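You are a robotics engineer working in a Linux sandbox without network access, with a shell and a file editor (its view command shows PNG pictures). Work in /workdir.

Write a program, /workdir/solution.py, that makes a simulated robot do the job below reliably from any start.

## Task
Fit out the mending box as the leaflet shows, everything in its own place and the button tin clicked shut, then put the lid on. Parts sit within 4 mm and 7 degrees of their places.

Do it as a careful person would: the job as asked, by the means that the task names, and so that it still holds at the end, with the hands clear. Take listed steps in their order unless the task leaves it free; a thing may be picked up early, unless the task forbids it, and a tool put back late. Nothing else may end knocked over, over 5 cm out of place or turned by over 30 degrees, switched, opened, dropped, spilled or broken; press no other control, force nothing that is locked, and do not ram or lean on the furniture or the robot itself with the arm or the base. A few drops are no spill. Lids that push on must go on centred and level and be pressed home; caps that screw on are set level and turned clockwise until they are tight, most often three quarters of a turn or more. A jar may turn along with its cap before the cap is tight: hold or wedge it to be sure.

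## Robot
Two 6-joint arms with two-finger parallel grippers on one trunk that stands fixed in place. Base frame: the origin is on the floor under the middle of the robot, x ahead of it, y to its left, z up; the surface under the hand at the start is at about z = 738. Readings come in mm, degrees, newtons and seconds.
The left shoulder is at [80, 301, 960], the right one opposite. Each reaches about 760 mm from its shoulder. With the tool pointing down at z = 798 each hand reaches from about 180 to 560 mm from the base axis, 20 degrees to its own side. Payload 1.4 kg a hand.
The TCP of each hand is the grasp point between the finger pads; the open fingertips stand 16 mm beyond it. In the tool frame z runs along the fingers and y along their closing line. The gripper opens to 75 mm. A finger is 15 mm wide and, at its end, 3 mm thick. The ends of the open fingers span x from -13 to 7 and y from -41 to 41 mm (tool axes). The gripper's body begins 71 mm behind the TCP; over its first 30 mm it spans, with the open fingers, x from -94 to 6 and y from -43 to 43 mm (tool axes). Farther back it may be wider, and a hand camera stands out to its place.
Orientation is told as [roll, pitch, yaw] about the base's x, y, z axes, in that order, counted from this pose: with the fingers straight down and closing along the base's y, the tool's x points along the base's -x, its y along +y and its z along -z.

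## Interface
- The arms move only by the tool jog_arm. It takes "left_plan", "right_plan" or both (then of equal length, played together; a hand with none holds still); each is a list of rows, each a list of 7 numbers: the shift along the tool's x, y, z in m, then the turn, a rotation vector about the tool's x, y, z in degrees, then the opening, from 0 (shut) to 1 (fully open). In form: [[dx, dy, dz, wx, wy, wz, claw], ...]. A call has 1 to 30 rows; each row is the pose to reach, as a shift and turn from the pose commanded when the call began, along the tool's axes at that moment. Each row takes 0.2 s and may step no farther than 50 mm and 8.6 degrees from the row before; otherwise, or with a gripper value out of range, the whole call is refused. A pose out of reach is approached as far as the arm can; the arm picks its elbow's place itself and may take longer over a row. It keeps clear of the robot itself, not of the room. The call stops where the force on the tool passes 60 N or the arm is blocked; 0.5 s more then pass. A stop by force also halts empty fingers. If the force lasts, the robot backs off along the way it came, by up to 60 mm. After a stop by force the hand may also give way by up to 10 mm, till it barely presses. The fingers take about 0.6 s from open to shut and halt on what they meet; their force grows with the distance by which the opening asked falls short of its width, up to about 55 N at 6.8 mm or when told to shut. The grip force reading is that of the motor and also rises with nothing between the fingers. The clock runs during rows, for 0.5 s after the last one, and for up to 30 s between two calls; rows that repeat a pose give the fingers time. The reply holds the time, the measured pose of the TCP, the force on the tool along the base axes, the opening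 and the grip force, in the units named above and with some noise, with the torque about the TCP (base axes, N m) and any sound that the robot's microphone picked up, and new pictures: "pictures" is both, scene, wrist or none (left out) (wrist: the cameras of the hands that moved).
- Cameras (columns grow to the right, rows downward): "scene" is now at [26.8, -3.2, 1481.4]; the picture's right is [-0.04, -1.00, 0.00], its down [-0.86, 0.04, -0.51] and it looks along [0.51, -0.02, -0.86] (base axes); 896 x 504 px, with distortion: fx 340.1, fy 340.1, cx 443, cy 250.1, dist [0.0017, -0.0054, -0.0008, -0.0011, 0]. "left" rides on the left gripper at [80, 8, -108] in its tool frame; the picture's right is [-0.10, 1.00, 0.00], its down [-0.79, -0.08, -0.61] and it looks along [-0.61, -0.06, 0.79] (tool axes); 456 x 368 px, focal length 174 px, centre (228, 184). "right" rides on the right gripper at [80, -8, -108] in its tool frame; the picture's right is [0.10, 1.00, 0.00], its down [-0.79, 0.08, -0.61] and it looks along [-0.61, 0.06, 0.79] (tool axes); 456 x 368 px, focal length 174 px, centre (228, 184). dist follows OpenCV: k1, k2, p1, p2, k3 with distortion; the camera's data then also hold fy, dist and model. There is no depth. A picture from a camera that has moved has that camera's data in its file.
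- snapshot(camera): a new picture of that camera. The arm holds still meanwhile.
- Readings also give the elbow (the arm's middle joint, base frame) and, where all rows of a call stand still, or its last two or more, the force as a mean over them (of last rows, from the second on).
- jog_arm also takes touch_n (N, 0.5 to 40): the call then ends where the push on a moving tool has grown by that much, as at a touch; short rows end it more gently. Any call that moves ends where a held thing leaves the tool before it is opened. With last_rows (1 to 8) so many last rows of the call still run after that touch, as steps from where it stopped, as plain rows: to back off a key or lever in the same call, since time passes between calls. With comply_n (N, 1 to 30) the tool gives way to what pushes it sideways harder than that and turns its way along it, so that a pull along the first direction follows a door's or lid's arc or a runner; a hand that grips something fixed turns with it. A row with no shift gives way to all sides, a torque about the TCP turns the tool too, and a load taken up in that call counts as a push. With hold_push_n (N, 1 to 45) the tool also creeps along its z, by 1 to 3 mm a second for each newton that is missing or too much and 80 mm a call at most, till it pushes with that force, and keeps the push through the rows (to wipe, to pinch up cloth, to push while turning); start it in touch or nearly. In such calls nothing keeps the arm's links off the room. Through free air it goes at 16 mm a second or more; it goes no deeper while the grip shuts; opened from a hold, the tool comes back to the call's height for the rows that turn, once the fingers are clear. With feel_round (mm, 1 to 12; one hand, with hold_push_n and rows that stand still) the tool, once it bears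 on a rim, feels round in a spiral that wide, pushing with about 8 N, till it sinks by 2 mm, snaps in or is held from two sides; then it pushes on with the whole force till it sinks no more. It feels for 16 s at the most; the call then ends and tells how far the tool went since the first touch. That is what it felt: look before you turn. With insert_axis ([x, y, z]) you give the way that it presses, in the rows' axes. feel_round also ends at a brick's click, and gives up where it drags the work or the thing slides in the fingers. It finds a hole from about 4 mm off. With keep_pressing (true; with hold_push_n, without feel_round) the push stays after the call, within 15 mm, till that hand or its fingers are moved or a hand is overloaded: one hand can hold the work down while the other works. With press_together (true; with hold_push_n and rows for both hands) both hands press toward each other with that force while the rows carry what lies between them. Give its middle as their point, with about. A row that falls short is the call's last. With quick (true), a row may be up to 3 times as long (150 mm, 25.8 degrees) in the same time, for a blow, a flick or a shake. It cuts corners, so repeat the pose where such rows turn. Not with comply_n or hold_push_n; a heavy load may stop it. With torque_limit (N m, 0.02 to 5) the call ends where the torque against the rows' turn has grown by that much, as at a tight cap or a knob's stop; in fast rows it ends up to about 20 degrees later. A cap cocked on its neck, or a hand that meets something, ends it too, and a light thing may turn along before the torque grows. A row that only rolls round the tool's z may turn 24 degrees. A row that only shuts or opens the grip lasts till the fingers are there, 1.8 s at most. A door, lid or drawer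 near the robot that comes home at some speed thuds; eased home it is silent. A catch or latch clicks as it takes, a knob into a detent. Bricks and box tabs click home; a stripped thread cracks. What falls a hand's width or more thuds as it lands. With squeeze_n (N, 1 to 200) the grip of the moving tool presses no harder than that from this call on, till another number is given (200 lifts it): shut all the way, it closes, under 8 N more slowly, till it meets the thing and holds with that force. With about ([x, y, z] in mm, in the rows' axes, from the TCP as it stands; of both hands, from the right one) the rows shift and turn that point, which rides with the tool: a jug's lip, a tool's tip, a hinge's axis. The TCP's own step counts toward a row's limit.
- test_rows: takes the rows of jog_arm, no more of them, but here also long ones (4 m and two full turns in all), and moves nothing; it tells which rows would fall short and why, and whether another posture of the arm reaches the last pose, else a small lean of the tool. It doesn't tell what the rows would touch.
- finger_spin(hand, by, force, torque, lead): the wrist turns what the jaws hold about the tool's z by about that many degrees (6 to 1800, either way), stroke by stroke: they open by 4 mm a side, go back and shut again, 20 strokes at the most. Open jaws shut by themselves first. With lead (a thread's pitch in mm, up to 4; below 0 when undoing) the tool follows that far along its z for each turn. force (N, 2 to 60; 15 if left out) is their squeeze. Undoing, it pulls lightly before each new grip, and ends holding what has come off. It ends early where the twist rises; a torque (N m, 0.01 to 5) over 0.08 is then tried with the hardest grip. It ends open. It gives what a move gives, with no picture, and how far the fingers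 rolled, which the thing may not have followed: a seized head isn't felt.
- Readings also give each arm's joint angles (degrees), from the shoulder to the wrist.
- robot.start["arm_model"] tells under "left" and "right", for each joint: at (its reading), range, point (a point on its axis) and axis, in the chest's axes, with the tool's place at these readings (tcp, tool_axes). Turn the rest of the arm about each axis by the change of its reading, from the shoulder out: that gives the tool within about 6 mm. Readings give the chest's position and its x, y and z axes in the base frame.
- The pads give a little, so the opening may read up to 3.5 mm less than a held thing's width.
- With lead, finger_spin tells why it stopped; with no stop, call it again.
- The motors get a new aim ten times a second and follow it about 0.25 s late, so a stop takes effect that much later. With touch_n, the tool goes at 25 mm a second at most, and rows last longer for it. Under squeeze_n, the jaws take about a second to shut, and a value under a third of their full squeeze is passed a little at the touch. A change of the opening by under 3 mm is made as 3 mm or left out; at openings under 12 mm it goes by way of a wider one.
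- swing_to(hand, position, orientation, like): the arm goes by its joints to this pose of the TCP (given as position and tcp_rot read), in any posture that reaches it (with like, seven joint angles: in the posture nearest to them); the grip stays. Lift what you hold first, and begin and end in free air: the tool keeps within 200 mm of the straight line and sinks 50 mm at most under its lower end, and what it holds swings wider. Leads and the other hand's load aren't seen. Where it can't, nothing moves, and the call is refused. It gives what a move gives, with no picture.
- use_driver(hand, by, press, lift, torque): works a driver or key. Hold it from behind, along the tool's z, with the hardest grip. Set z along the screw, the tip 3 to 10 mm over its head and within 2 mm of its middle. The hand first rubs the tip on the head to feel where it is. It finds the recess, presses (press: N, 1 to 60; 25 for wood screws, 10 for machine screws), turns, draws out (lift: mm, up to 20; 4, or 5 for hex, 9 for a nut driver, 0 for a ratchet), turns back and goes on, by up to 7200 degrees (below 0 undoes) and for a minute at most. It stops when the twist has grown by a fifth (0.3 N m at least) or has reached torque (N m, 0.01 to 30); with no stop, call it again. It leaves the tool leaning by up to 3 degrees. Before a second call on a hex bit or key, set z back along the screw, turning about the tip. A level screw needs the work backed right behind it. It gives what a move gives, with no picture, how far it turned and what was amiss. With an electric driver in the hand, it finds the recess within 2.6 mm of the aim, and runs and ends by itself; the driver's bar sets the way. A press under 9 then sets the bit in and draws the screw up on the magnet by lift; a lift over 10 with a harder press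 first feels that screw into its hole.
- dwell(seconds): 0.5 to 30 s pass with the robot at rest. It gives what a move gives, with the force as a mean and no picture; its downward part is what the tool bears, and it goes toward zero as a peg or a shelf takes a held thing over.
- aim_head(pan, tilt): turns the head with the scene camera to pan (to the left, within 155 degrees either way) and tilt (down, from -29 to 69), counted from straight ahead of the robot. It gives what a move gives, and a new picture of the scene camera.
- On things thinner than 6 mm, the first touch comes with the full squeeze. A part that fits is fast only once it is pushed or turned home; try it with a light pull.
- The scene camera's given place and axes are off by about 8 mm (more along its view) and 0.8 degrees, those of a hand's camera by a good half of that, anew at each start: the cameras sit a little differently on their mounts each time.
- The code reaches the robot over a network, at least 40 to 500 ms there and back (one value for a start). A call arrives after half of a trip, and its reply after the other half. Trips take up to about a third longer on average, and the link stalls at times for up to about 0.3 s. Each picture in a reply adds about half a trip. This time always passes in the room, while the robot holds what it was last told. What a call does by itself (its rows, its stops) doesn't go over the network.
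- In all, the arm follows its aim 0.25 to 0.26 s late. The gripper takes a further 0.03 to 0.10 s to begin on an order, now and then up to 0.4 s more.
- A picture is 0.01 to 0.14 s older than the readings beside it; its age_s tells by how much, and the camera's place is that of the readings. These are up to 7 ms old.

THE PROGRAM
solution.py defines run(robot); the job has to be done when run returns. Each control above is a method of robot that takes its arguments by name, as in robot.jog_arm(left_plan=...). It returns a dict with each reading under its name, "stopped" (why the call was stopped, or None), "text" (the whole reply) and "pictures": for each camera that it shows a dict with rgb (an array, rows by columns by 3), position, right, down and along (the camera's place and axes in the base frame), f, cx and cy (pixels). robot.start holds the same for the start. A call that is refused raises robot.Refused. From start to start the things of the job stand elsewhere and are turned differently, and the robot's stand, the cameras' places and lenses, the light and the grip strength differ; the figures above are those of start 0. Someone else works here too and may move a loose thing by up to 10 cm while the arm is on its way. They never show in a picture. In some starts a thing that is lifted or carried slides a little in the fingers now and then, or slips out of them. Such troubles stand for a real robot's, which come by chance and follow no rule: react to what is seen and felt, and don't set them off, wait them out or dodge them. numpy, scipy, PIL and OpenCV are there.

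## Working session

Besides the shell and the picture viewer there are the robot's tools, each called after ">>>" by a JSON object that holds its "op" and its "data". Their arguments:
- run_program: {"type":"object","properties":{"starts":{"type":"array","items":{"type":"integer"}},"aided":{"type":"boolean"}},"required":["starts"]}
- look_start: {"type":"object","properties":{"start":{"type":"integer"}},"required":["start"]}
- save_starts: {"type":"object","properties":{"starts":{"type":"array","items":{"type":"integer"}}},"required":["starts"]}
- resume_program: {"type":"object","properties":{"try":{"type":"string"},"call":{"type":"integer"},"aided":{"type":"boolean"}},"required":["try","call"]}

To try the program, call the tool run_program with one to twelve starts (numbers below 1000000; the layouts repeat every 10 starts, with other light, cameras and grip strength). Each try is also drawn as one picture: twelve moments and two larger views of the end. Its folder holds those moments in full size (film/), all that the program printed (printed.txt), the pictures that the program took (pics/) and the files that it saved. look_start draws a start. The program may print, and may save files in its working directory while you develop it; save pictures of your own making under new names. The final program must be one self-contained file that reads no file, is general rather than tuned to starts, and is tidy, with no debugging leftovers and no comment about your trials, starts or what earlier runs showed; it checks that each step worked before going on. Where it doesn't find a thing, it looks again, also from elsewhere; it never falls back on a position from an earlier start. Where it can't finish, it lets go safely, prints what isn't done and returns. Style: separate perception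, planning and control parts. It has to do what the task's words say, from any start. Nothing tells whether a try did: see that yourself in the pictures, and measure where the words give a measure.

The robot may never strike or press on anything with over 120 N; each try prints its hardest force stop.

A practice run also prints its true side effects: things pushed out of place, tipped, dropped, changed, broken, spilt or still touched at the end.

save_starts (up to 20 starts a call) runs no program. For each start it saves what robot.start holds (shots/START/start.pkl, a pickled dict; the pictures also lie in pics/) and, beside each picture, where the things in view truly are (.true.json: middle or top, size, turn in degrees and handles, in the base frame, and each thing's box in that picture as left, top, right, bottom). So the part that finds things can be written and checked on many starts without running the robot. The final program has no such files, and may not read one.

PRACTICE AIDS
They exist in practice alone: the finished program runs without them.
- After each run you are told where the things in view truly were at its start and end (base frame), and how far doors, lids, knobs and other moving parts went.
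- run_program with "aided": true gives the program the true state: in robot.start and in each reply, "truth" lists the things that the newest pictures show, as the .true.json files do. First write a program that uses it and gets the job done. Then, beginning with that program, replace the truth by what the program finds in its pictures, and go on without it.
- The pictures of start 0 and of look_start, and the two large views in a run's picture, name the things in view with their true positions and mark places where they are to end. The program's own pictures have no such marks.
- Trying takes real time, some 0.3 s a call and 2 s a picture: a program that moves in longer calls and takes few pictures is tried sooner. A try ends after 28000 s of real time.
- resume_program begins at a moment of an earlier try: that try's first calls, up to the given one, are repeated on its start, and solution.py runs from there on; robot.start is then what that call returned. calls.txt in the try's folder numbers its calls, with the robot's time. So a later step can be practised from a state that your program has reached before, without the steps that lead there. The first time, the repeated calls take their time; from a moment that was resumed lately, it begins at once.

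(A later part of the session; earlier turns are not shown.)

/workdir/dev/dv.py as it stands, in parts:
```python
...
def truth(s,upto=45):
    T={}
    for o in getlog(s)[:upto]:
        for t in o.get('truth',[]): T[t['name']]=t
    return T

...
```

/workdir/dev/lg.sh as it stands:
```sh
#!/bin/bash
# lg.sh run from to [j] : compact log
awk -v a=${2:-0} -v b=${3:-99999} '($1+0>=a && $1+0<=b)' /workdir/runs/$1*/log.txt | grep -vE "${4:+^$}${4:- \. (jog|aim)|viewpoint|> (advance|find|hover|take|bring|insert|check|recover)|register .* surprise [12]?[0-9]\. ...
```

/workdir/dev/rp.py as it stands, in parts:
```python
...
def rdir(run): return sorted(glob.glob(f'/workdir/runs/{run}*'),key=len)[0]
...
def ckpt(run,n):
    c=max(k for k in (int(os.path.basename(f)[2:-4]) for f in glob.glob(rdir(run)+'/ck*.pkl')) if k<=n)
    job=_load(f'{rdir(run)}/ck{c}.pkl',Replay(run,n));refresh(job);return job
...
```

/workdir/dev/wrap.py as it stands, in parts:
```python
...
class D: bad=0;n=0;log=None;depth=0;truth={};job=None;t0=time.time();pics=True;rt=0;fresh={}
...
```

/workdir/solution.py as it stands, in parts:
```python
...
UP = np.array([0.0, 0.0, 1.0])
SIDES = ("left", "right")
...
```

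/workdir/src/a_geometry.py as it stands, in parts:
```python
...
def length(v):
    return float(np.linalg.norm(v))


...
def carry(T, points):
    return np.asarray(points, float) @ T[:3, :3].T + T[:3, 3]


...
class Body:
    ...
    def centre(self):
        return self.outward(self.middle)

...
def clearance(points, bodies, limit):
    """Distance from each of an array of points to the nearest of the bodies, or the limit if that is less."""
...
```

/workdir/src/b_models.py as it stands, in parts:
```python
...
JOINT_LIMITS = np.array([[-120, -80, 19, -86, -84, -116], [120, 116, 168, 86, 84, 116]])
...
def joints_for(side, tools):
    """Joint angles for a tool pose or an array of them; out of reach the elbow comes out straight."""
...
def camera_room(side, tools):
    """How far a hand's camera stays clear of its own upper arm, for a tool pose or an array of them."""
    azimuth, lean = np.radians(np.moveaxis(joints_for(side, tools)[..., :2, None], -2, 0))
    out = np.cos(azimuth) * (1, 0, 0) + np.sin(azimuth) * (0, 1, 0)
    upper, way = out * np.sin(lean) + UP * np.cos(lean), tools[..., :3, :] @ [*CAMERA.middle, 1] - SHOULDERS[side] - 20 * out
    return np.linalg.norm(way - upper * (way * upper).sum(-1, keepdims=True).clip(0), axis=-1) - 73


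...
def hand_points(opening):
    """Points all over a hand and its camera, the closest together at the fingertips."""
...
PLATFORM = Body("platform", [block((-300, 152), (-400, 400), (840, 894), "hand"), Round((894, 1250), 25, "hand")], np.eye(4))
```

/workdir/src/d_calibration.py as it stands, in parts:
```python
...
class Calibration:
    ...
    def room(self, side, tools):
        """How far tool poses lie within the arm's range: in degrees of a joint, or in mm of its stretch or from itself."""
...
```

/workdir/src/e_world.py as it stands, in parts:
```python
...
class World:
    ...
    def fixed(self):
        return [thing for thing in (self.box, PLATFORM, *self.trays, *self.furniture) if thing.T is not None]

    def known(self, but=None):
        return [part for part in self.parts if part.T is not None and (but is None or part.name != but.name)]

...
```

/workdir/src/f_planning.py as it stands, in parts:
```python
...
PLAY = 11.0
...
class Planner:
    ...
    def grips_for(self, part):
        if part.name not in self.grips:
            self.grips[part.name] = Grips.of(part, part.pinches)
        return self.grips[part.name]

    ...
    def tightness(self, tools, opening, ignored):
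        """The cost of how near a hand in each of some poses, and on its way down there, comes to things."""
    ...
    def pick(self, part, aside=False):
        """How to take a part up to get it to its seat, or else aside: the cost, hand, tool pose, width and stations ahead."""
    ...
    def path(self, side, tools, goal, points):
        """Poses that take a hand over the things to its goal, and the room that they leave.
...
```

```bash
cd /workdir && cat src/b_models.py
```

```text
# ======================================================================================
# Models of the robot and of the things, the things at nominal size
# ======================================================================================

PAINT = {
    "table": (109, 124, 106), "tray": (70, 74, 78), "lining": (160, 146, 120), "walnut": (130, 84, 48),
    "beech": (195, 155, 100), "ply": (215, 188, 138), "oak": (130, 94, 58), "hole": (34, 22, 12), "hand": (55, 54, 52),
    "white": (200, 195, 185), "yellow": (205, 165, 35), "red": (160, 38, 34), "green": (42, 106, 48), "blue": (44, 76, 155),
    "black": (38, 38, 36), "purple": (104, 58, 135), "cap": (240, 236, 224), "gold": (185, 145, 55), "silver": (210, 208, 205),
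    "grey": (125, 123, 120), "crimson": (168, 50, 52), "orange": (222, 98, 44), "pink": (222, 132, 165), "tin": (50, 105, 145),
    "buttons": (135, 125, 100), "paper": (215, 210, 203), "basket": (150, 145, 130), "dull gold": (92, 52, 16),
    "dull silver": (90, 88, 86),
}
METALS, MOTLEY = ("gold", "silver"), ("buttons",)

# The six joints that move, each counted about its own axis.
SHOULDERS = {"left": np.array([60.0, 300.0, 960.0]), "right": np.array([60.0, -300.0, 960.0])}
OUTWARD = {"left": 1, "right": -1}
JOINT_OFFSETS = ((0, 0, 0), (20, 0, 0), (0, 0, 264), (-60, 0, 245), (0, 0, 73.9), (0, 0, 0))
JOINT_AXES = np.eye(3)[[2, 1, 1, 1, 0, 2]]
JOINT_LIMITS = np.array([[-120, -80, 19, -86, -84, -116], [120, 116, 168, 86, 84, 116]])
WRIST_TO_TCP = np.array([44.0, 0.0, 166.4])
FULL_OPENING = 75.0
CAMERA = block((75, 99), (-20, 20), (-130, -106), "hand")


def joint_frames(side, joints):
    """The frame of each joint and, last, that of the tool."""
    frames = [pose(SHOULDERS[side])]
    for offset, axis, angle in zip(JOINT_OFFSETS, JOINT_AXES, joints):
        frames.append(frames[-1] @ pose(offset, axis * angle))
    return frames[1:] + [frames[-1] @ pose(WRIST_TO_TCP)]


def joints_for(side, tools):
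    """Joint angles for a tool pose or an array of them; out of reach the elbow comes out straight."""
    x, z = tools[..., :3, 0], tools[..., :3, 2]
    wrist = tools[..., :3, 3] - tools[..., :3, :3] @ WRIST_TO_TCP - SHOULDERS[side]
    out = unit(wrist * [1, 1, 0])
    pitch = np.arctan2((z * out).sum(-1), z[..., 2]) % (2 * np.pi)
    far, high = (wrist * out).sum(-1) - 20 - 73.9 * np.sin(pitch), wrist[..., 2] - 73.9 * np.cos(pitch)
    upper, fore = 264.0, np.hypot(60, 245)
    bend = np.arccos(np.clip((far ** 2 + high ** 2 - upper ** 2 - fore ** 2) / (2 * upper * fore), -1, 1))
    shoulder = np.arctan2(far, high) - np.arctan2(fore * np.sin(bend), upper + fore * np.cos(bend))
    elbow = bend + np.arctan2(60, 245)
    level = out * np.cos(pitch)[..., None] - UP * np.sin(pitch)[..., None]
    return np.degrees(np.stack([np.arctan2(out[..., 1], out[..., 0]), shoulder, elbow, pitch - shoulder - elbow,
                                np.arcsin(np.clip((z * np.cross(out, UP)).sum(-1), -1, 1)),
                                np.arctan2((np.cross(level, x) * z).sum(-1), (level * x).sum(-1))], -1))


def camera_room(side, tools):
    """How far a hand's camera stays clear of its own upper arm, for a tool pose or an array of them."""
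    azimuth, lean = np.radians(np.moveaxis(joints_for(side, tools)[..., :2, None], -2, 0))
    out = np.cos(azimuth) * (1, 0, 0) + np.sin(azimuth) * (0, 1, 0)
    upper, way = out * np.sin(lean) + UP * np.cos(lean), tools[..., :3, :] @ [*CAMERA.middle, 1] - SHOULDERS[side] - 20 * out
    return np.linalg.norm(way - upper * (way * upper).sum(-1, keepdims=True).clip(0), axis=-1) - 73


def reachable(side, tool):
    """The tool pose itself, or else one that the arm allows: nearer or farther out, or turned a little about the TCP."""
    for _ in range(150):
        joints, out = joints_for(side, tool), unit((tool[:3, 3] - SHOULDERS[side]) * (1, 1, 0))
        allowed = np.clip(joints, *JOINT_LIMITS)
        if camera_room(side, tool) < 0:
            tool = moved(tool, out)
        elif np.abs(joints - allowed).max() < 0.2:
            return tool
        elif joints[2] != allowed[2]:
            tool = moved(tool, out * np.sign(joints[2] - allowed[2]))
        else:
            tool = moved(tool, turn=0.25 * difference(joint_frames(side, allowed)[-1], tool)[3:])
    return joint_frames(side, allowed)[-1]


# Sections through a finger, from its tip: z, the x of its back and its thickness. Its front is straight.
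FINGER = ((15, -4.3, 2.3), (3, -15.5, 4.1), (-14, -25.8, 7.5), (-42, -49.7, 19.4), (-54, -92, 24.3), (-65, -92, 25.2))
FINGER_FRONT = 6.5


def finger_solids(opening):
    return [Hull([(x, sign * (opening / 2 + y), z) for z, back, thick in pair for x in (back, FINGER_FRONT)
                  for y in (0, thick)], "hand") for sign in (-1, 1) for pair in zip(FINGER, FINGER[1:])]


def palm_solids(opening):
    half = max(opening / 2 + 26, 44)
    return [block((-94, 6), (-half, half), (-74, -62), "hand"), block((-94, 0), (-44, 44), (-100, -74), "hand"),
            Round((-170, -100), 30, "hand", at=(-44, 0))]


@functools.lru_cache(maxsize=None)
def hand_body(opening):
    return Body("hand", finger_solids(opening) + palm_solids(opening))


@functools.lru_cache(maxsize=None)
def hand_points(opening):
    """Points all over a hand and its camera, the closest together at the fingertips."""
    heights, backs, thicknesses = np.transpose(FINGER[::-1])
    points = []
    for z, count in ((15, 3), (9, 4), (3, 4), (-5, 5), (-14, 5), (-23, 5), (-32, 5), (-42, 5), (-54, 7)):
        xs = np.linspace(np.interp(z, heights, backs), FINGER_FRONT, count)
        section = [(x, np.interp(z, heights, thicknesses)) for x in xs] + [(x, 0) for x in xs[[0, -1]] if z < 0]
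        points += [(x, sign * (opening / 2 + y), z) for x, y in section for sign in (-1, 1)]
    plate, palm, wrist = palm_solids(opening)
    points += itertools.product(np.linspace(-94, 6, 5), np.linspace(-1, 1, 5) * plate.corners[:, 1].max(), [-62])
    points += [(x, y, z) for x, z in ((30, -95), (55, -95), (77, -98), (99, -106), (99, -118), (99, -130), (75, -135)) for y in (-20, 0, 20)]
    return np.vstack([points, palm.corners, wrist.corners[::7]])


LIMBS = [Body("limb", [Round((-30, size + 30), radius, "hand")]) for size, radius in ((264, 45), (252, 42), (74, 38))]
LIMBS.append(Body("limb", [CAMERA, block((0, 75), (-15, 15), (-135, -95), "hand")]))


def limb_bodies(side, tool):
    """The upper arm, forearm, wrist and camera for a pose of the tool."""
    frames = joint_frames(side, joints_for(side, tool))
    return [limb.at(T) for limb, T in zip(LIMBS, (frames[1], frames[2] @ pose(turn=(0, -13.8, 0)), frames[3], tool))]


# The box's frame: x to the right as the leaflet draws it, y to the back, z up from the table.
FLOOR, SHOULDER, LIP = 10.0, 45.7, 52.4
SPINDLES = dict(zip(("white", "yellow", "red", "green", "blue", "black"), ((x, 53) for x in (-111, -69, -21, 21, 69, 111))))
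SOCKETS = {"green": (-20, -3), "purple": (20, -3)}
PEGS = {"gold": (-110, -3), "silver": (-70, -3)}
TIN_RING, CUSHION_RING, MUSHROOM_SOCKET, TAPE_FRAME = (0, -52), (-90, -52), (90, -11), (90, -58)
LONG_SLOT, SHORT_SLOTS = 20, (-45, 45)
TRAY_FLOOR, LEAFLET_WIDTH = 6.0, 430.0
ROUND = 48


def frame_solids(inner, outer, zs, paint, at=(0, 0)):
    """Four walls round a rectangle, given by its inner and outer half sizes."""
    x, y = at
    return [wall for s in (-1, 1) for wall in (
        block((x + s * inner[0], x + s * outer[0]), (y - outer[1], y + outer[1]), zs, paint),
        block((x - outer[0], x + outer[0]), (y + s * inner[1], y + s * outer[1]), zs, paint))]


def box_solids():
    solids = [block((-135, 135), (-85, 85), (0, FLOOR), "lining")]
    solids += frame_solids((135, 85), (145, 95), (0, SHOULDER), "walnut")
    solids += frame_solids((135, 85), (137.8, 87.6), (SHOULDER, LIP), "walnut")
    solids += frame_solids((26.3, 10.6), (30.3, 14.6), (FLOOR, 21.5), "beech", TAPE_FRAME)
    for end, rib in itertools.product((-1, 1), (np.array([3.9, 6.2]), np.array([-3.9, -6.2]))):
        solids.append(block((end * 135, end * 129.3), LONG_SLOT + rib, (FLOOR, 51.6), "walnut"))
        solids += [block(x + rib, (end * 85, end * 79.3), (FLOOR, 51.6), "walnut") for x in SHORT_SLOTS]
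    for colour, at in SPINDLES.items():
        solids += [Round((FLOOR, FLOOR + 0.3), 10.6, colour, at=at), Round((FLOOR, 42.8), 3, "beech", at=at)]
    for colour, at in zip(("gold", "grey"), PEGS.values()):
        solids += [Round((FLOOR, FLOOR + 0.3), 11.8, colour, at=at), Round((FLOOR, 56), 5.4, "beech", at=at)]
    solids += [Round((FLOOR, 27), 11.8, colour, 8.9, at) for colour, at in SOCKETS.items()]
    return solids + [Round((FLOOR, 29.5), 12.9, "beech", 10.7, MUSHROOM_SOCKET),
                     Round((FLOOR, 18), 26.9, "beech", 23.4, TIN_RING), Round((FLOOR, 18), 29.2, "beech", 25.8, CUSHION_RING)]


def lid_solids():
    return (frame_solids((128.8, 78), (145, 95), (37, 40.2), "walnut") + frame_solids((140, 90), (145, 95), (0, 37), "walnut")
            + [block((-128.8, 128.8), (-10.4, 10.4), (37, 40.2), "walnut"), block((-35, 35), (-6.7, 6.7), (40.2, 64), "beech")])


def divider_solids(half, notches, notched, whole):
    """A divider that is notched between two heights and whole between two others."""
    ends = np.reshape([-half, *(x + side for x in notches for side in (-3, 3)), half], (-1, 2))
    return [block((-half, half), (-2.1, 2.1), whole, "ply")] + [block(xs, (-2.1, 2.1), notched, "ply") for xs in ends]


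def tray_solids(half):
    inner = np.subtract(half, 3)
    return [block(*np.outer(inner, (-1, 1)), (0, TRAY_FLOOR), "tray")] + frame_solids(inner, half, (0, 12.5), "tray")


def notions_tray_solids():
    stands = [Round((TRAY_FLOOR, 17.4), radius, "oak", radius - 2.4, (-36.6, y)) for y, radius in ((97.5, 12.2), (30, 13.2), (-37.4, 12.2))]
    return tray_solids((159, 139)) + stands + [Round((TRAY_FLOOR, 34.5), 5.5, "beech", at=(-113, y)) for y in (30, -104.7)]


def basket_solids():
    corners = np.array([(x, y, 0) for x in (-1, 1) for y in (-1, 1)])
    tub = Hull(np.vstack([corners * (174, 114, 0), corners * (183, 123, 0) + UP * 85]), "basket")
    return [tub] + frame_solids((177, 117), (185, 125), (84, 87), "cap")


def heap_solids(outline):
    out = unit(outline - outline.mean(0))
    return [Hull(np.vstack([outline - 20 * out, outline + UP * 110]), "basket")]


def leaflet_solids():
    tent = [(x, y, z) for x, z in ((0, 0), (0.365, 0.63), (0.3, 0)) for y in (-0.5, 0.5)]
    return [Hull(np.multiply(tent, LEAFLET_WIDTH), "paper")]


def lathe(profile, paint):
    return [Round((low[0], high[0]), (low[1], high[1]), paint) for low, high in zip(profile, profile[1:])]


class Thing(Body):
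    """A body that stands on the table.

    rests are the tilts about its x at which it stays put, the usual one first. It looks the same in
    so many turns about its z, and upside down if it is reversible.
    """

    def __init__(self, name, solids, scale=1.0, paint=None, rests=(0,), turns=1, reversible=False):
        super().__init__(name, solids, None, scale, paint)
        self.rests, self.turns, self.reversible = [pose(turn=(tilt, 0, 0)) for tilt in rests], turns, reversible
        self.flip = moved(np.eye(4), turn=(180, 0, 0), about=self.middle * scale)
        self.symmetries = np.array([way @ spin(360 * k / turns) for way in (np.eye(4), self.flip)[:1 + reversible] for k in range(turns)])
        self.grain = float(np.clip(np.ptp(self.corners, axis=0).min() / 10, self.reach / 55, 10).clip(1.3))
        self.certainty = 0.0

    def standing(self, T, place):
        """The pose, turned like T, in which it stands on a place."""
        body = self.at(T)
        return moved(T, np.subtract(place, [*body.centre[:2], body.foot]))

    def likest(self, T, other):
        """Of the poses that look like T, the one turned most like another."""
        poses = T @ self.symmetries
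        return poses[np.einsum("nij,ij->n", poses[:, :3, :3], other[:3, :3]).argmax()]

    def gap(self, T, other):
        """How far its middle is shifted, and how far it is turned, between two poses."""
        turn = difference(self.likest(T, other), other)[3:]
        turn = np.cross(turn, other[:3, 2]) if self.turns == ROUND else turn
        return length(self.at(T).centre - self.at(other).centre), length(turn)

    def ways_to_rest(self, step):
        """Its different resting orientations, at most so many degrees apart."""
        ways = []
        for rest, angle in itertools.product(self.rests, np.linspace(0, 360, 4 * int(np.ceil(90 / step)), endpoint=False)):
            T = spin(angle) @ rest
            if not ways or np.einsum("nij,mij->nm", (T @ self.symmetries)[:, :3, :3], np.array(ways)[:, :3, :3]).max() < 1 + 2 * np.cos(np.radians(step / 2)):
                ways.append(T)
        return ways


class Part(Thing):
    """A thing that belongs in the box.

    seat is its pose in the box and mouth the height above that at which it enters its holder.
    Each pinch is a point to grip it at, the direction in which the fingers close and its width there.
    notch is the x of a notch that makes its ends differ. A lid is pushed on, and may have to click.
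    What swivels can turn any way in the fingers.
    """

    def __init__(self, name, solids, scale, seat, mouth, pinches, squeeze=22, notch=None, lid=False, clicks=False, swivels=False, **looks):
        super().__init__(name, solids, scale, **looks)
        self.notch, self.lid, self.clicks, self.swivels = notch, lid, clicks, swivels
        self.last_seen, self.origins, self.examined, self.letdowns = None, [], [], []
        self.seat, self.mouth, self.squeeze = moved(seat, seat[:3, 3] * (scale - 1)), mouth * scale, squeeze
        self.pinches = [(np.multiply(point, scale), np.array(closing, float), width * scale) for point, closing, width in pinches]
        self.seated, self.failures, self.trouble = False, 0, "its turn did not come"

    def forget(self):
        self.last_seen = self.last_seen if self.T is None else self.centre
        self.T, self.certainty, self.seated = None, 0.0, False


def round_part(name, solids, scale, place, mouth, heights, width, long=0, level=FLOOR, **more):
    """A part that is pinched across at some heights, or end to end if it is told how long it is."""
    pinches = [((0, 0, height), (0, 1, 0), width) for height in heights] + [((0, 0, long / 2), UP, long)] * (long > 0)
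    return Part(name, solids, scale, pose((*place, level)), mouth, pinches, turns=ROUND, **more)


def divider(name, solids, scale, seat, offsets, **more):
    pinches = [((x, 0, 30), (0, 1, 0), 4) for x in offsets]
    return Part(name, solids, scale, seat, LIP - FLOOR, pinches, squeeze=55, **more)


def reel(colour, scale):
    solids = [Round((4.3, 47.7), 12.2, colour), Round((0, 4.3), 12.9, "beech", 4.4), Round((47.7, 52), 12.9, "beech", 4.4),
              Round((0.3, 51.7), 4.4, "hole")]
    return round_part(colour + " reel", solids, scale, SPINDLES[colour], 35, (43, 34, 26), 26, 52, rests=(0, 90), reversible=True, squeeze=40)


def needle_case(colour, scale):
    solids = [Round((0, 45.6), 7.6, colour)] + lathe([(45.6, 8.2), (59.2, 8.2), (63, 6.3)], "cap")
    return round_part(colour + " needle case", solids, scale, SOCKETS[colour], 17, (50, 40, 30), 16, 63, rests=(0, 90))


def thimble(metal, scale):
    solids = [Round((0, 1.6), 9.8, metal, 7.45), Round((0.3, 1.6), 7.45, "dull " + metal)] + lathe([(1.6, 9.4), (20.1, 7.7), (22, 4.5)], metal)
    return round_part(metal + " thimble", solids, scale, PEGS[metal], 20, (10, 13), 18.5, 22, level=38.8, rests=(0, 94, 180), squeeze=16)


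def tape_measure(scale):
    rim = carry(spin(7.5), ring(24))
    rim *= 25.5 / (np.abs(rim) ** 3.5).sum(1, keepdims=True) ** (1 / 3.5)
    solids = [Hull(np.vstack([rim - UP * 9.1, rim + UP * 9.1]), "pink"), Round((-9.3, 9.3), 11.1, "cap")]
    pinches = [((0, 11, 0), (0, 0, 1), 18), ((0, 4, 0), (1, 0, 0), 50), ((0, 0, 2), (1, 0, 0), 50)]
    return Part("tape measure", solids, scale, pose((*TAPE_FRAME, FLOOR + 25.2), (90, 0, 0)), 11.5, pinches,
                rests=(90, 0), turns=4, reversible=True, squeeze=18)


def leaflet_steps(scale):
    """The parts, step by step as the leaflet has them put in."""
    tin = [Round((0, 43.8), 22.5, "tin", 19.4), Round((1, 45.5), 19.4, "buttons")]
    cushion = [Dome(17.3, 27.2, 26.25, 26.7, "crimson"), Round((0, 17.3), 25.2, "beech")]
    mushroom = [Dome(47.1, 47.1, 21.1, 16, "orange"), Round((42.6, 47.1), (20.6, 21.1), "orange"), Round((0, 42.6), 9.1, "beech")]
    return [
        [divider("long divider", divider_solids(134.3, SHORT_SLOTS, (21, 42), (0, 21)), scale,
                 pose((0, LONG_SLOT, FLOOR)), (0, 22, 70, 100), turns=2)],
        [divider(f"short divider {k + 1}", divider_solids(84.3, [LONG_SLOT], (0, 21), (21, 42)), scale,
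                 pose((x, 0, FLOOR), (0, 0, 90)), (-8, -35, 46, -60, 62), notch=LONG_SLOT)
         for k, x in enumerate(SHORT_SLOTS)],
        [reel(colour, scale) for colour in SPINDLES],
        [needle_case(colour, scale) for colour in SOCKETS] + [thimble(metal, scale) for metal in PEGS],
        [round_part("button tin", tin, scale, TIN_RING, 8, (34, 38), 44.5, rests=(0, 90), squeeze=16),
         round_part("pin cushion", cushion, scale, CUSHION_RING, 8, (27, 30), 52, rests=(0, 90), squeeze=16)],
        [round_part("tin lid", lathe([(0, 26.15), (11.2, 26), (12.6, 23)], "silver"), scale, TIN_RING, 11, (6, 8), 52,
                    level=FLOOR + 37, squeeze=16, lid=True, clicks=True)],
        [round_part("darning mushroom", mushroom, scale, MUSHROOM_SOCKET, 19.5, (47,), 42, rests=(0, 75), squeeze=40, swivels=True), tape_measure(scale)],
        [Part("box lid", lid_solids(), scale, pose((0, 0, SHOULDER)), LIP - SHOULDER,
              [((x, 0, 57), (0, 1, 0), 13.4) for x in (0, 12, 22)], squeeze=55, lid=True, turns=2)],
    ]


PLATFORM = Body("platform", [block((-300, 152), (-400, 400), (840, 894), "hand"), Round((894, 1250), 25, "hand")], np.eye(4))
```

```bash
cd /workdir && cat > /tmp/t.py <<'E'
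exec(open('/workdir/dev/rp.py').read())
import glob
print(sorted(int(os.path.basename(f)[2:-4]) for f in glob.glob(rdir('030_start14')+'/ck*.pkl')))
for n in (474,605):
    job=ckpt('030_start14',n);w=job.world
    for name in ('gold thimble','silver thimble'):
        p=[q for q in w.parts if q.name==name][0]
        print(n,name,p.seated,None if p.T is None else (p.centre.round(),p.T[:3,2].round(2)),D.truth.get(name))
        if p.T is not None and not p.seated:
            r=job.planner.pick(p);print(r[:2])
E
python /tmp/t.py 2>&1 | cut -c1-400; X="path|register|search_for" W=170 dev/lg.sh 030_start14 470 620 | grep -v "jog_arm" | head -70
```

```text
[44, 87, 130, 179, 219, 255, 292, 331, 369, 404, 440, 474, 478, 530, 533, 534, 588, 606, 607, 613]
474 gold thimble False (array([186., 345., 765.]), array([-1. ,  0.1, -0.1])) [{'name': 'gold thimble', 'centre': [187.0, 346.0, 764.0], 'size': [21.0, 20.0, 23.0], 'yaw': -77.0, 'tilt': 94, 'foot_top_z': [752.0, 776.0]}]
 474     0s  pick gold thimble cost inf None None width None stations 0 [0.1s]
(inf, None)
474 silver thimble False None [{'name': 'silver thimble', 'centre': [150.0, 527.0, 767.0], 'size': [21.0, 20.0, 23.0], 'yaw': 135.0, 'tilt': 0, 'foot_top_z': [755.0, 778.0]}]
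605 gold thimble False (array([269., 444., 763.]), array([ 0.2,  0.1, -1. ])) [{'name': 'gold thimble', 'centre': [187.0, 346.0, 764.0], 'size': [21.0, 20.0, 23.0], 'yaw': -77.0, 'tilt': 94, 'foot_top_z': [752.0, 776.0]}]
 588     0s  pick gold thimble cost 36.7 left [268. 443. 776.] tilt 4 width 19.348646724625088 stations 71 [4.4s]
(np.float64(36.697658237631956), 'left')
605 silver thimble True (array([371., 256., 802.]), array([ 0., -0.,  1.])) [{'name': 'silver thimble', 'centre': [372.0, 256.0, 801.0], 'size': [21.0, 20.0, 23.0], 'yaw': 100.0, 'tilt': 0, 'foot_top_z': [789.0, 813.0]}]
471 lower 2.9
471 sink True [-0.2 -0.1 -0.3]
474 seen_through 0.03 agr 0.64
474 check_seat green needle case True off [-1.5 -0.2 0 -0.8 2 0] [381.4 204.2 792.5] tilt 2 cert 0.46 terr [-1.6 -0.8 0.5]
474 ATTEMPT gold thimble 0 real 1391 cpu 186
477 review gold thimble True [186.6 345.9 765.1] tilt 94 cert 0.38 terr [-0.4 -0.1 1.1]
478 MISHAP find the arm met something on its way
478 ATTEMPT silver thimble 0 real 1402 cpu 186
488 review silver thimble False None
494 review silver thimble False None
500 review silver thimble True [151.3 527.4 766.9] tilt 0 cert 0.40 terr [1.3 0.4 -0.1]
500 review tin lid True [171.6 570 760.8] tilt 0 cert 0.83
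500 pick silver thimble cost 5.8 left [151 527 777] tilt 7 width 19 stations 1
502 review silver thimble True [151 526.9 767.4] tilt 0 cert 0.37 terr [1 -0.1 0.4]
510 lower 0.0
511 review silver thimble True [152 528.3 767.6] tilt 0 cert 0.21 terr [2 1.3 0.6]
512 lower -0.5
514 put cost 1.8 [372 255 811] tilt 8 onward 0.0 tilt 0
517 in_hand silver thimble agr 0.47 moved(tool) [1.2 -0.8 0.8 -0 -0 0] off seat [0.8 0.2 46.9 -0.1 0 0.2]  [1.5 -1.7 -0.9]
519 in_hand silver thimble agr 0.46 moved(tool) [0.4 0.1 0.3 -0 -0 0] off seat [0.3 0.4 28.2 -0.2 0.1 0.3]  [1.1 -1.5 -1.7]
527 lower 0.9
527 sink True [-0.2 -0.3 -3]
530 seen_through 0.09 agr 0.63
530 check_seat silver thimble True off [-1.3 0.3 1.3 0.1 1 0] [371.6 255.3 802.5] tilt 1 cert 0.21 terr [-0.4 -0.7 1.5]
530 ATTEMPT gold thimble 1.0 real 1516 cpu 199
532 review gold thimble True [185.9 342.5 766.9] tilt 180 cert 0.26 terr [-1.1 -3.5 2.9]
533 MISHAP find the arm met something on its way
533 ATTEMPT gold thimble 2.0 real 1521 cpu 200
534 MISHAP find the arm met something on its way
534 ATTEMPT gold thimble 3.0 real 1522 cpu 201
536 review gold thimble False None
545 review gold thimble False None
549 review gold thimble False None
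561 review gold thimble True [436.8 -38.2 764.5] tilt 94 cert 0.12 terr [249.8 -384.2 0.5]
565 review gold thimble True [433.1 -37.5 764.2] tilt 94 cert 0.10 terr [246.1 -383.5 0.2]
567 review gold thimble False None
571 review gold thimble True [276.6 430.2 767.2] tilt 180 cert 0.12 terr [89.6 84.2 3.2]
574 review gold thimble True [269.9 443.4 764.7] tilt 94 cert 0.13 terr [82.9 97.4 0.7]
576 review gold thimble True [270.7 443.6 764.7] tilt 94 cert 0.12 terr [83.7 97.6 0.7]
576 review button tin True [352.6 457.6 779.9] tilt 0 cert 0.35 terr [1.6 -0.4 0.9](old)
576 review darning mushroom True [258.7 512.3 790.9] tilt 0 cert 0.54
576 review tape measure True [204.7 451 781.6] tilt 90 cert 0.52
576 pick gold thimble cost 19.8 left [269 443 773] tilt 3 width 19 stations 71
578 review gold thimble True [269.2 444 765] tilt 94 cert 0.12 terr [82.2 98 1]
586 lower 0.2
587 review gold thimble True [268.6 444.1 762.7] tilt 171 cert 0.12 terr [81.6 98.1 -1.3]
588 MISHAP take the fingers did not get round it
588 ATTEMPT gold thimble 4.0 real 1644 cpu 225
590 review gold thimble False None
601 review gold thimble True [185.8 345.3 765.3] tilt 94 cert 0.42 terr [-1.2 -0.7 1.3]
603 review gold thimble True [185.8 345.7 765.7] tilt 94 cert 0.41 terr [-1.2 -0.3 1.7]
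605 review gold thimble True [186.3 345.2 765.6] tilt 94 cert 0.39 terr [-0.7 -0.8 1.6]
605 pick gold thimble cost 27.7 left [188 338 775] tilt 38 width 23 stations 71
606 MISHAP hover the arm met something on its way
606 ATTEMPT gold thimble 5.0 real 1690 cpu 234
607 MISHAP find the arm met something on its way
607 ATTEMPT gold thimble 6.0 real 1691 cpu 235
609 review gold thimble True [186.9 345.1 764.9] tilt 94 cert 0.40 terr [-0.1 -0.9 0.9]
612 review gold thimble True [186.5 344.7 766.1] tilt 94 cert 0.35 terr [-0.5 -1.3 2.1]
613 MISHAP find the arm met something on its way
613 ATTEMPT pin cushion 0 real 1705 cpu 237
613 END ['gold thimble', 'button tin', 'pin cushion', 'tin lid', 'darning mushroom', 'tape measure', 'box lid'] real 1705 cpu 237
```

```bash
cd /workdir && cat > /tmp/t.py <<'E'
exec(open('/workdir/dev/rp.py').read())
job=ckpt('030_start14',474);w=job.world;pl=job.planner
p=[q for q in w.parts if q.name=='gold thimble'][0]
grips=pl.grips_for(p)
for side in SIDES:
    tools=(p.T@p.symmetries)[None]@grips.poses[:,None]
    tilt=np.degrees(np.arccos(-tools[...,2,2].clip(-1,1)));slant=np.degrees(np.abs(tools[...,2,1]))
    ok=(tilt<80)&(slant<np.minimum(slant.min(1,keepdims=True)+4,35))
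    some=np.nonzero(ok);T=tools[some]
    cr=camera_room(side,T);room=w.calibration.room(side,T.copy())
    J=joints_for(side,T);jr=np.minimum(J-JOINT_LIMITS[0],JOINT_LIMITS[1]-J).min(1)
    print(side,len(T),(jr>0).sum(),(room>0.3).sum())
    rows=[]
    for k in np.flatnonzero(jr>0):
        wd=grips.widths[some[0][k]]
        t=pl.tightness(T[k:k+1],round(wd+PLAY/2),(p,))[0]
        hp=carry(T[k],hand_points(round(wd+PLAY/2)))
        pc=min(clearance(hp,[PLATFORM],50).min(),clearance(hp+UP*65,[PLATFORM],50).min())
        rows.append((t,cr[k],room[k],pc,wd,tilt[some][k],T[k,:3,2].round(2),T[k,:3,0].round(2),J[k].round()))
    rows.sort(key=lambda r:(r[0],-r[3]))
    for r in rows[:14]: print(*[np.round(x,1) for x in r])
    print('--- with room')
    for r in [r for r in rows if r[2]>0][:10]: print(*[np.round(x,1) for x in r])
print([ (b.name,b.centre.round()) for b in w.known()+w.fixed() if length(b.centre-p.centre)<260])
E
python /tmp/t.py 2>&1 | cut -c1-900
```

```text
left 496 165 150
inf 52.5 10.2 33.9 19.3 71.0 [-0.9  0.1 -0.3] [-0.3  0.   1. ] [  4.  74.  94.  83. -10.   4.]
inf 57.0 16.5 32.9 19.3 63.5 [-0.9  0.1 -0.4] [-0.4  0.1  0.9] [  4.  66. 100.  76. -10.   5.]
inf 58.3 22.8 32.0 19.3 56.0 [-0.8  0.1 -0.6] [-0.6  0.1  0.8] [  4.  59. 107.  70. -10.   7.]
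inf 56.3 29.0 31.1 19.3 48.5 [-0.7  0.1 -0.7] [-0.7  0.1  0.8] [  5.  51. 113.  63.  -9.   8.]
inf 52.6 10.8 30.7 19.3 71.0 [-0.9  0.1 -0.3] [-0.3  0.   1. ] [  4.  73.  95.  82. -11.   4.]
inf 51.1 32.8 30.2 19.3 41.0 [-0.6  0.1 -0.8] [-0.8  0.1  0.7] [  5.  44. 120.  56.  -8.   9.]
inf 56.7 17.1 29.8 19.3 63.5 [-0.9  0.1 -0.4] [-0.4  0.1  0.9] [  4.  66. 101.  76. -10.   5.]
inf 42.7 23.0 28.9 19.3 33.5 [-0.6  0.1 -0.8] [-0.8  0.1  0.6] [  6.  36. 127.  50.  -7.  11.]
inf 57.6 23.4 28.9 19.3 56.0 [-0.8  0.1 -0.6] [-0.6  0.1  0.8] [  5.  59. 108.  69. -10.   7.]
inf 53.3 11.5 28.2 19.3 71.0 [-0.9  0.1 -0.3] [-0.3  0.   1. ] [  4.  74.  95.  82. -11.   4.]
inf 55.2 29.6 28.0 19.3 48.5 [-0.7  0.1 -0.7] [-0.7  0.1  0.8] [  5.  51. 114.  62.  -9.   8.]
inf 57.4 17.8 27.6 19.3 63.5 [-0.9  0.1 -0.4] [-0.4  0.1  0.9] [  4.  66. 102.  75. -10.   5.]
inf 49.5 31.2 27.1 19.3 41.0 [-0.6  0.1 -0.8] [-0.8  0.1  0.7] [  5.  44. 121.  56.  -8.  10.]
inf 58.4 24.2 27.1 19.3 56.0 [-0.8  0.1 -0.6] [-0.6  0.1  0.8] [  5.  59. 108.  68. -10.   7.]
--- with room
inf 52.5 10.2 33.9 19.3 71.0 [-0.9  0.1 -0.3] [-0.3  0.   1. ] [  4.  74.  94.  83. -10.   4.]
inf 57.0 16.5 32.9 19.3 63.5 [-0.9  0.1 -0.4] [-0.4  0.1  0.9] [  4.  66. 100.  76. -10.   5.]
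inf 58.3 22.8 32.0 19.3 56.0 [-0.8  0.1 -0.6] [-0.6  0.1  0.8] [  4.  59. 107.  70. -10.   7.]
inf 56.3 29.0 31.1 19.3 48.5 [-0.7  0.1 -0.7] [-0.7  0.1  0.8] [  5.  51. 113.  63.  -9.   8.]
inf 52.6 10.8 30.7 19.3 71.0 [-0.9  0.1 -0.3] [-0.3  0.   1. ] [  4.  73.  95.  82. -11.   4.]
inf 51.1 32.8 30.2 19.3 41.0 [-0.6  0.1 -0.8] [-0.8  0.1  0.7] [  5.  44. 120.  56.  -8.   9.]
inf 56.7 17.1 29.8 19.3 63.5 [-0.9  0.1 -0.4] [-0.4  0.1  0.9] [  4.  66. 101.  76. -10.   5.]
inf 42.7 23.0 28.9 19.3 33.5 [-0.6  0.1 -0.8] [-0.8  0.1  0.6] [  6.  36. 127.  50.  -7.  11.]
inf 57.6 23.4 28.9 19.3 56.0 [-0.8  0.1 -0.6] [-0.6  0.1  0.8] [  5.  59. 108.  69. -10.   7.]
inf 53.3 11.5 28.2 19.3 71.0 [-0.9  0.1 -0.3] [-0.3  0.   1. ] [  4.  74.  95.  82. -11.   4.]
right 496 20 20
inf 252.3 28.6 -17.9 23.0 45.1 [ 0.1  0.7 -0.7] [-0.  -0.7 -0.7] [79. 69. 53. 13.  0. -5.]
inf 231.1 18.4 -18.7 23.0 45.1 [ 0.1  0.7 -0.7] [-0.  -0.7 -0.7] [79. 73. 46. 16.  0. -5.]
inf 244.8 24.6 -19.3 23.0 45.1 [ 0.1  0.7 -0.7] [-0.  -0.7 -0.7] [79. 70. 51. 14.  0. -5.]
inf 239.1 21.8 -19.4 23.0 45.1 [ 0.1  0.7 -0.7] [-0.  -0.7 -0.7] [79. 72. 49. 15.  0. -5.]
inf 292.2 40.9 -19.6 23.0 52.6 [ 0.1  0.8 -0.6] [-0.  -0.6 -0.8] [79. 67. 64. -3. -0. -5.]
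inf 295.6 40.9 -20.1 23.0 52.6 [ 0.1  0.8 -0.6] [-0.  -0.6 -0.8] [79. 65. 66. -4. -0. -5.]
inf 287.3 40.9 -20.4 23.0 52.6 [ 0.1  0.8 -0.6] [-0.  -0.6 -0.8] [79. 68. 62. -3. -0. -5.]
inf 318.5 41.1 -20.6 23.0 60.1 [ 0.1  0.9 -0.5] [-0.  -0.5 -0.9] [ 79.  66.  72. -18.  -1.  -5.]
inf 300.2 40.9 -21.0 23.0 52.6 [ 0.1  0.8 -0.6] [-0.  -0.6 -0.8] [79. 64. 68. -5. -0. -5.]
inf 322.2 41.1 -21.3 23.0 60.1 [ 0.1  0.9 -0.5] [-0.  -0.5 -0.9] [ 79.  65.  74. -19.  -1.  -5.]
inf 350.0 37.3 -21.3 23.0 75.0 [ 0.1  1.  -0.3] [ 0.  -0.3 -1. ] [ 78.  65.  89. -50.  -3.  -5.]
inf 328.3 41.1 -21.4 23.0 60.1 [ 0.1  0.9 -0.5] [-0.  -0.5 -0.9] [ 79.  62.  78. -21.  -1.  -5.]
inf 324.9 41.1 -21.8 23.0 60.1 [ 0.1  0.9 -0.5] [-0.  -0.5 -0.9] [ 79.  64.  76. -20.  -1.  -5.]
inf 341.8 40.1 -21.8 23.0 75.0 [ 0.1  1.  -0.3] [ 0.  -0.3 -1. ] [ 78.  68.  83. -47.  -3.  -5.]
--- with room
inf 252.3 28.6 -17.9 23.0 45.1 [ 0.1  0.7 -0.7] [-0.  -0.7 -0.7] [79. 69. 53. 13.  0. -5.]
inf 231.1 18.4 -18.7 23.0 45.1 [ 0.1  0.7 -0.7] [-0.  -0.7 -0.7] [79. 73. 46. 16.  0. -5.]
inf 244.8 24.6 -19.3 23.0 45.1 [ 0.1  0.7 -0.7] [-0.  -0.7 -0.7] [79. 70. 51. 14.  0. -5.]
inf 239.1 21.8 -19.4 23.0 45.1 [ 0.1  0.7 -0.7] [-0.  -0.7 -0.7] [79. 72. 49. 15.  0. -5.]
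inf 292.2 40.9 -19.6 23.0 52.6 [ 0.1  0.8 -0.6] [-0.  -0.6 -0.8] [79. 67. 64. -3. -0. -5.]
inf 295.6 40.9 -20.1 23.0 52.6 [ 0.1  0.8 -0.6] [-0.  -0.6 -0.8] [79. 65. 66. -4. -0. -5.]
inf 287.3 40.9 -20.4 23.0 52.6 [ 0.1  0.8 -0.6] [-0.  -0.6 -0.8] [79. 68. 62. -3. -0. -5.]
inf 318.5 41.1 -20.6 23.0 60.1 [ 0.1  0.9 -0.5] [-0.  -0.5 -0.9] [ 79.  66.  72. -18.  -1.  -5.]
inf 300.2 40.9 -21.0 23.0 52.6 [ 0.1  0.8 -0.6] [-0.  -0.6 -0.8] [79. 64. 68. -5. -0. -5.]
inf 322.2 41.1 -21.3 23.0 60.1 [ 0.1  0.9 -0.5] [-0.  -0.5 -0.9] [ 79.  65.  74. -19.  -1.  -5.]
[('short divider 1', array([382., 230., 782.])), ('white reel', array([422., 308., 787.])), ('yellow reel', array([430., 265., 786.])), ('green needle case', array([381., 204., 792.])), ('gold thimble', array([186., 345., 765.])), ('button tin', array([352., 458., 778.])), ('tin lid', array([168., 567., 762.])), ('darning mushroom', array([259., 511., 789.])), ('tape measure', array([205., 450., 781.])), ('box', array([389., 184., 778.])), ('notions tray', array([303., 488., 767.]))]
```

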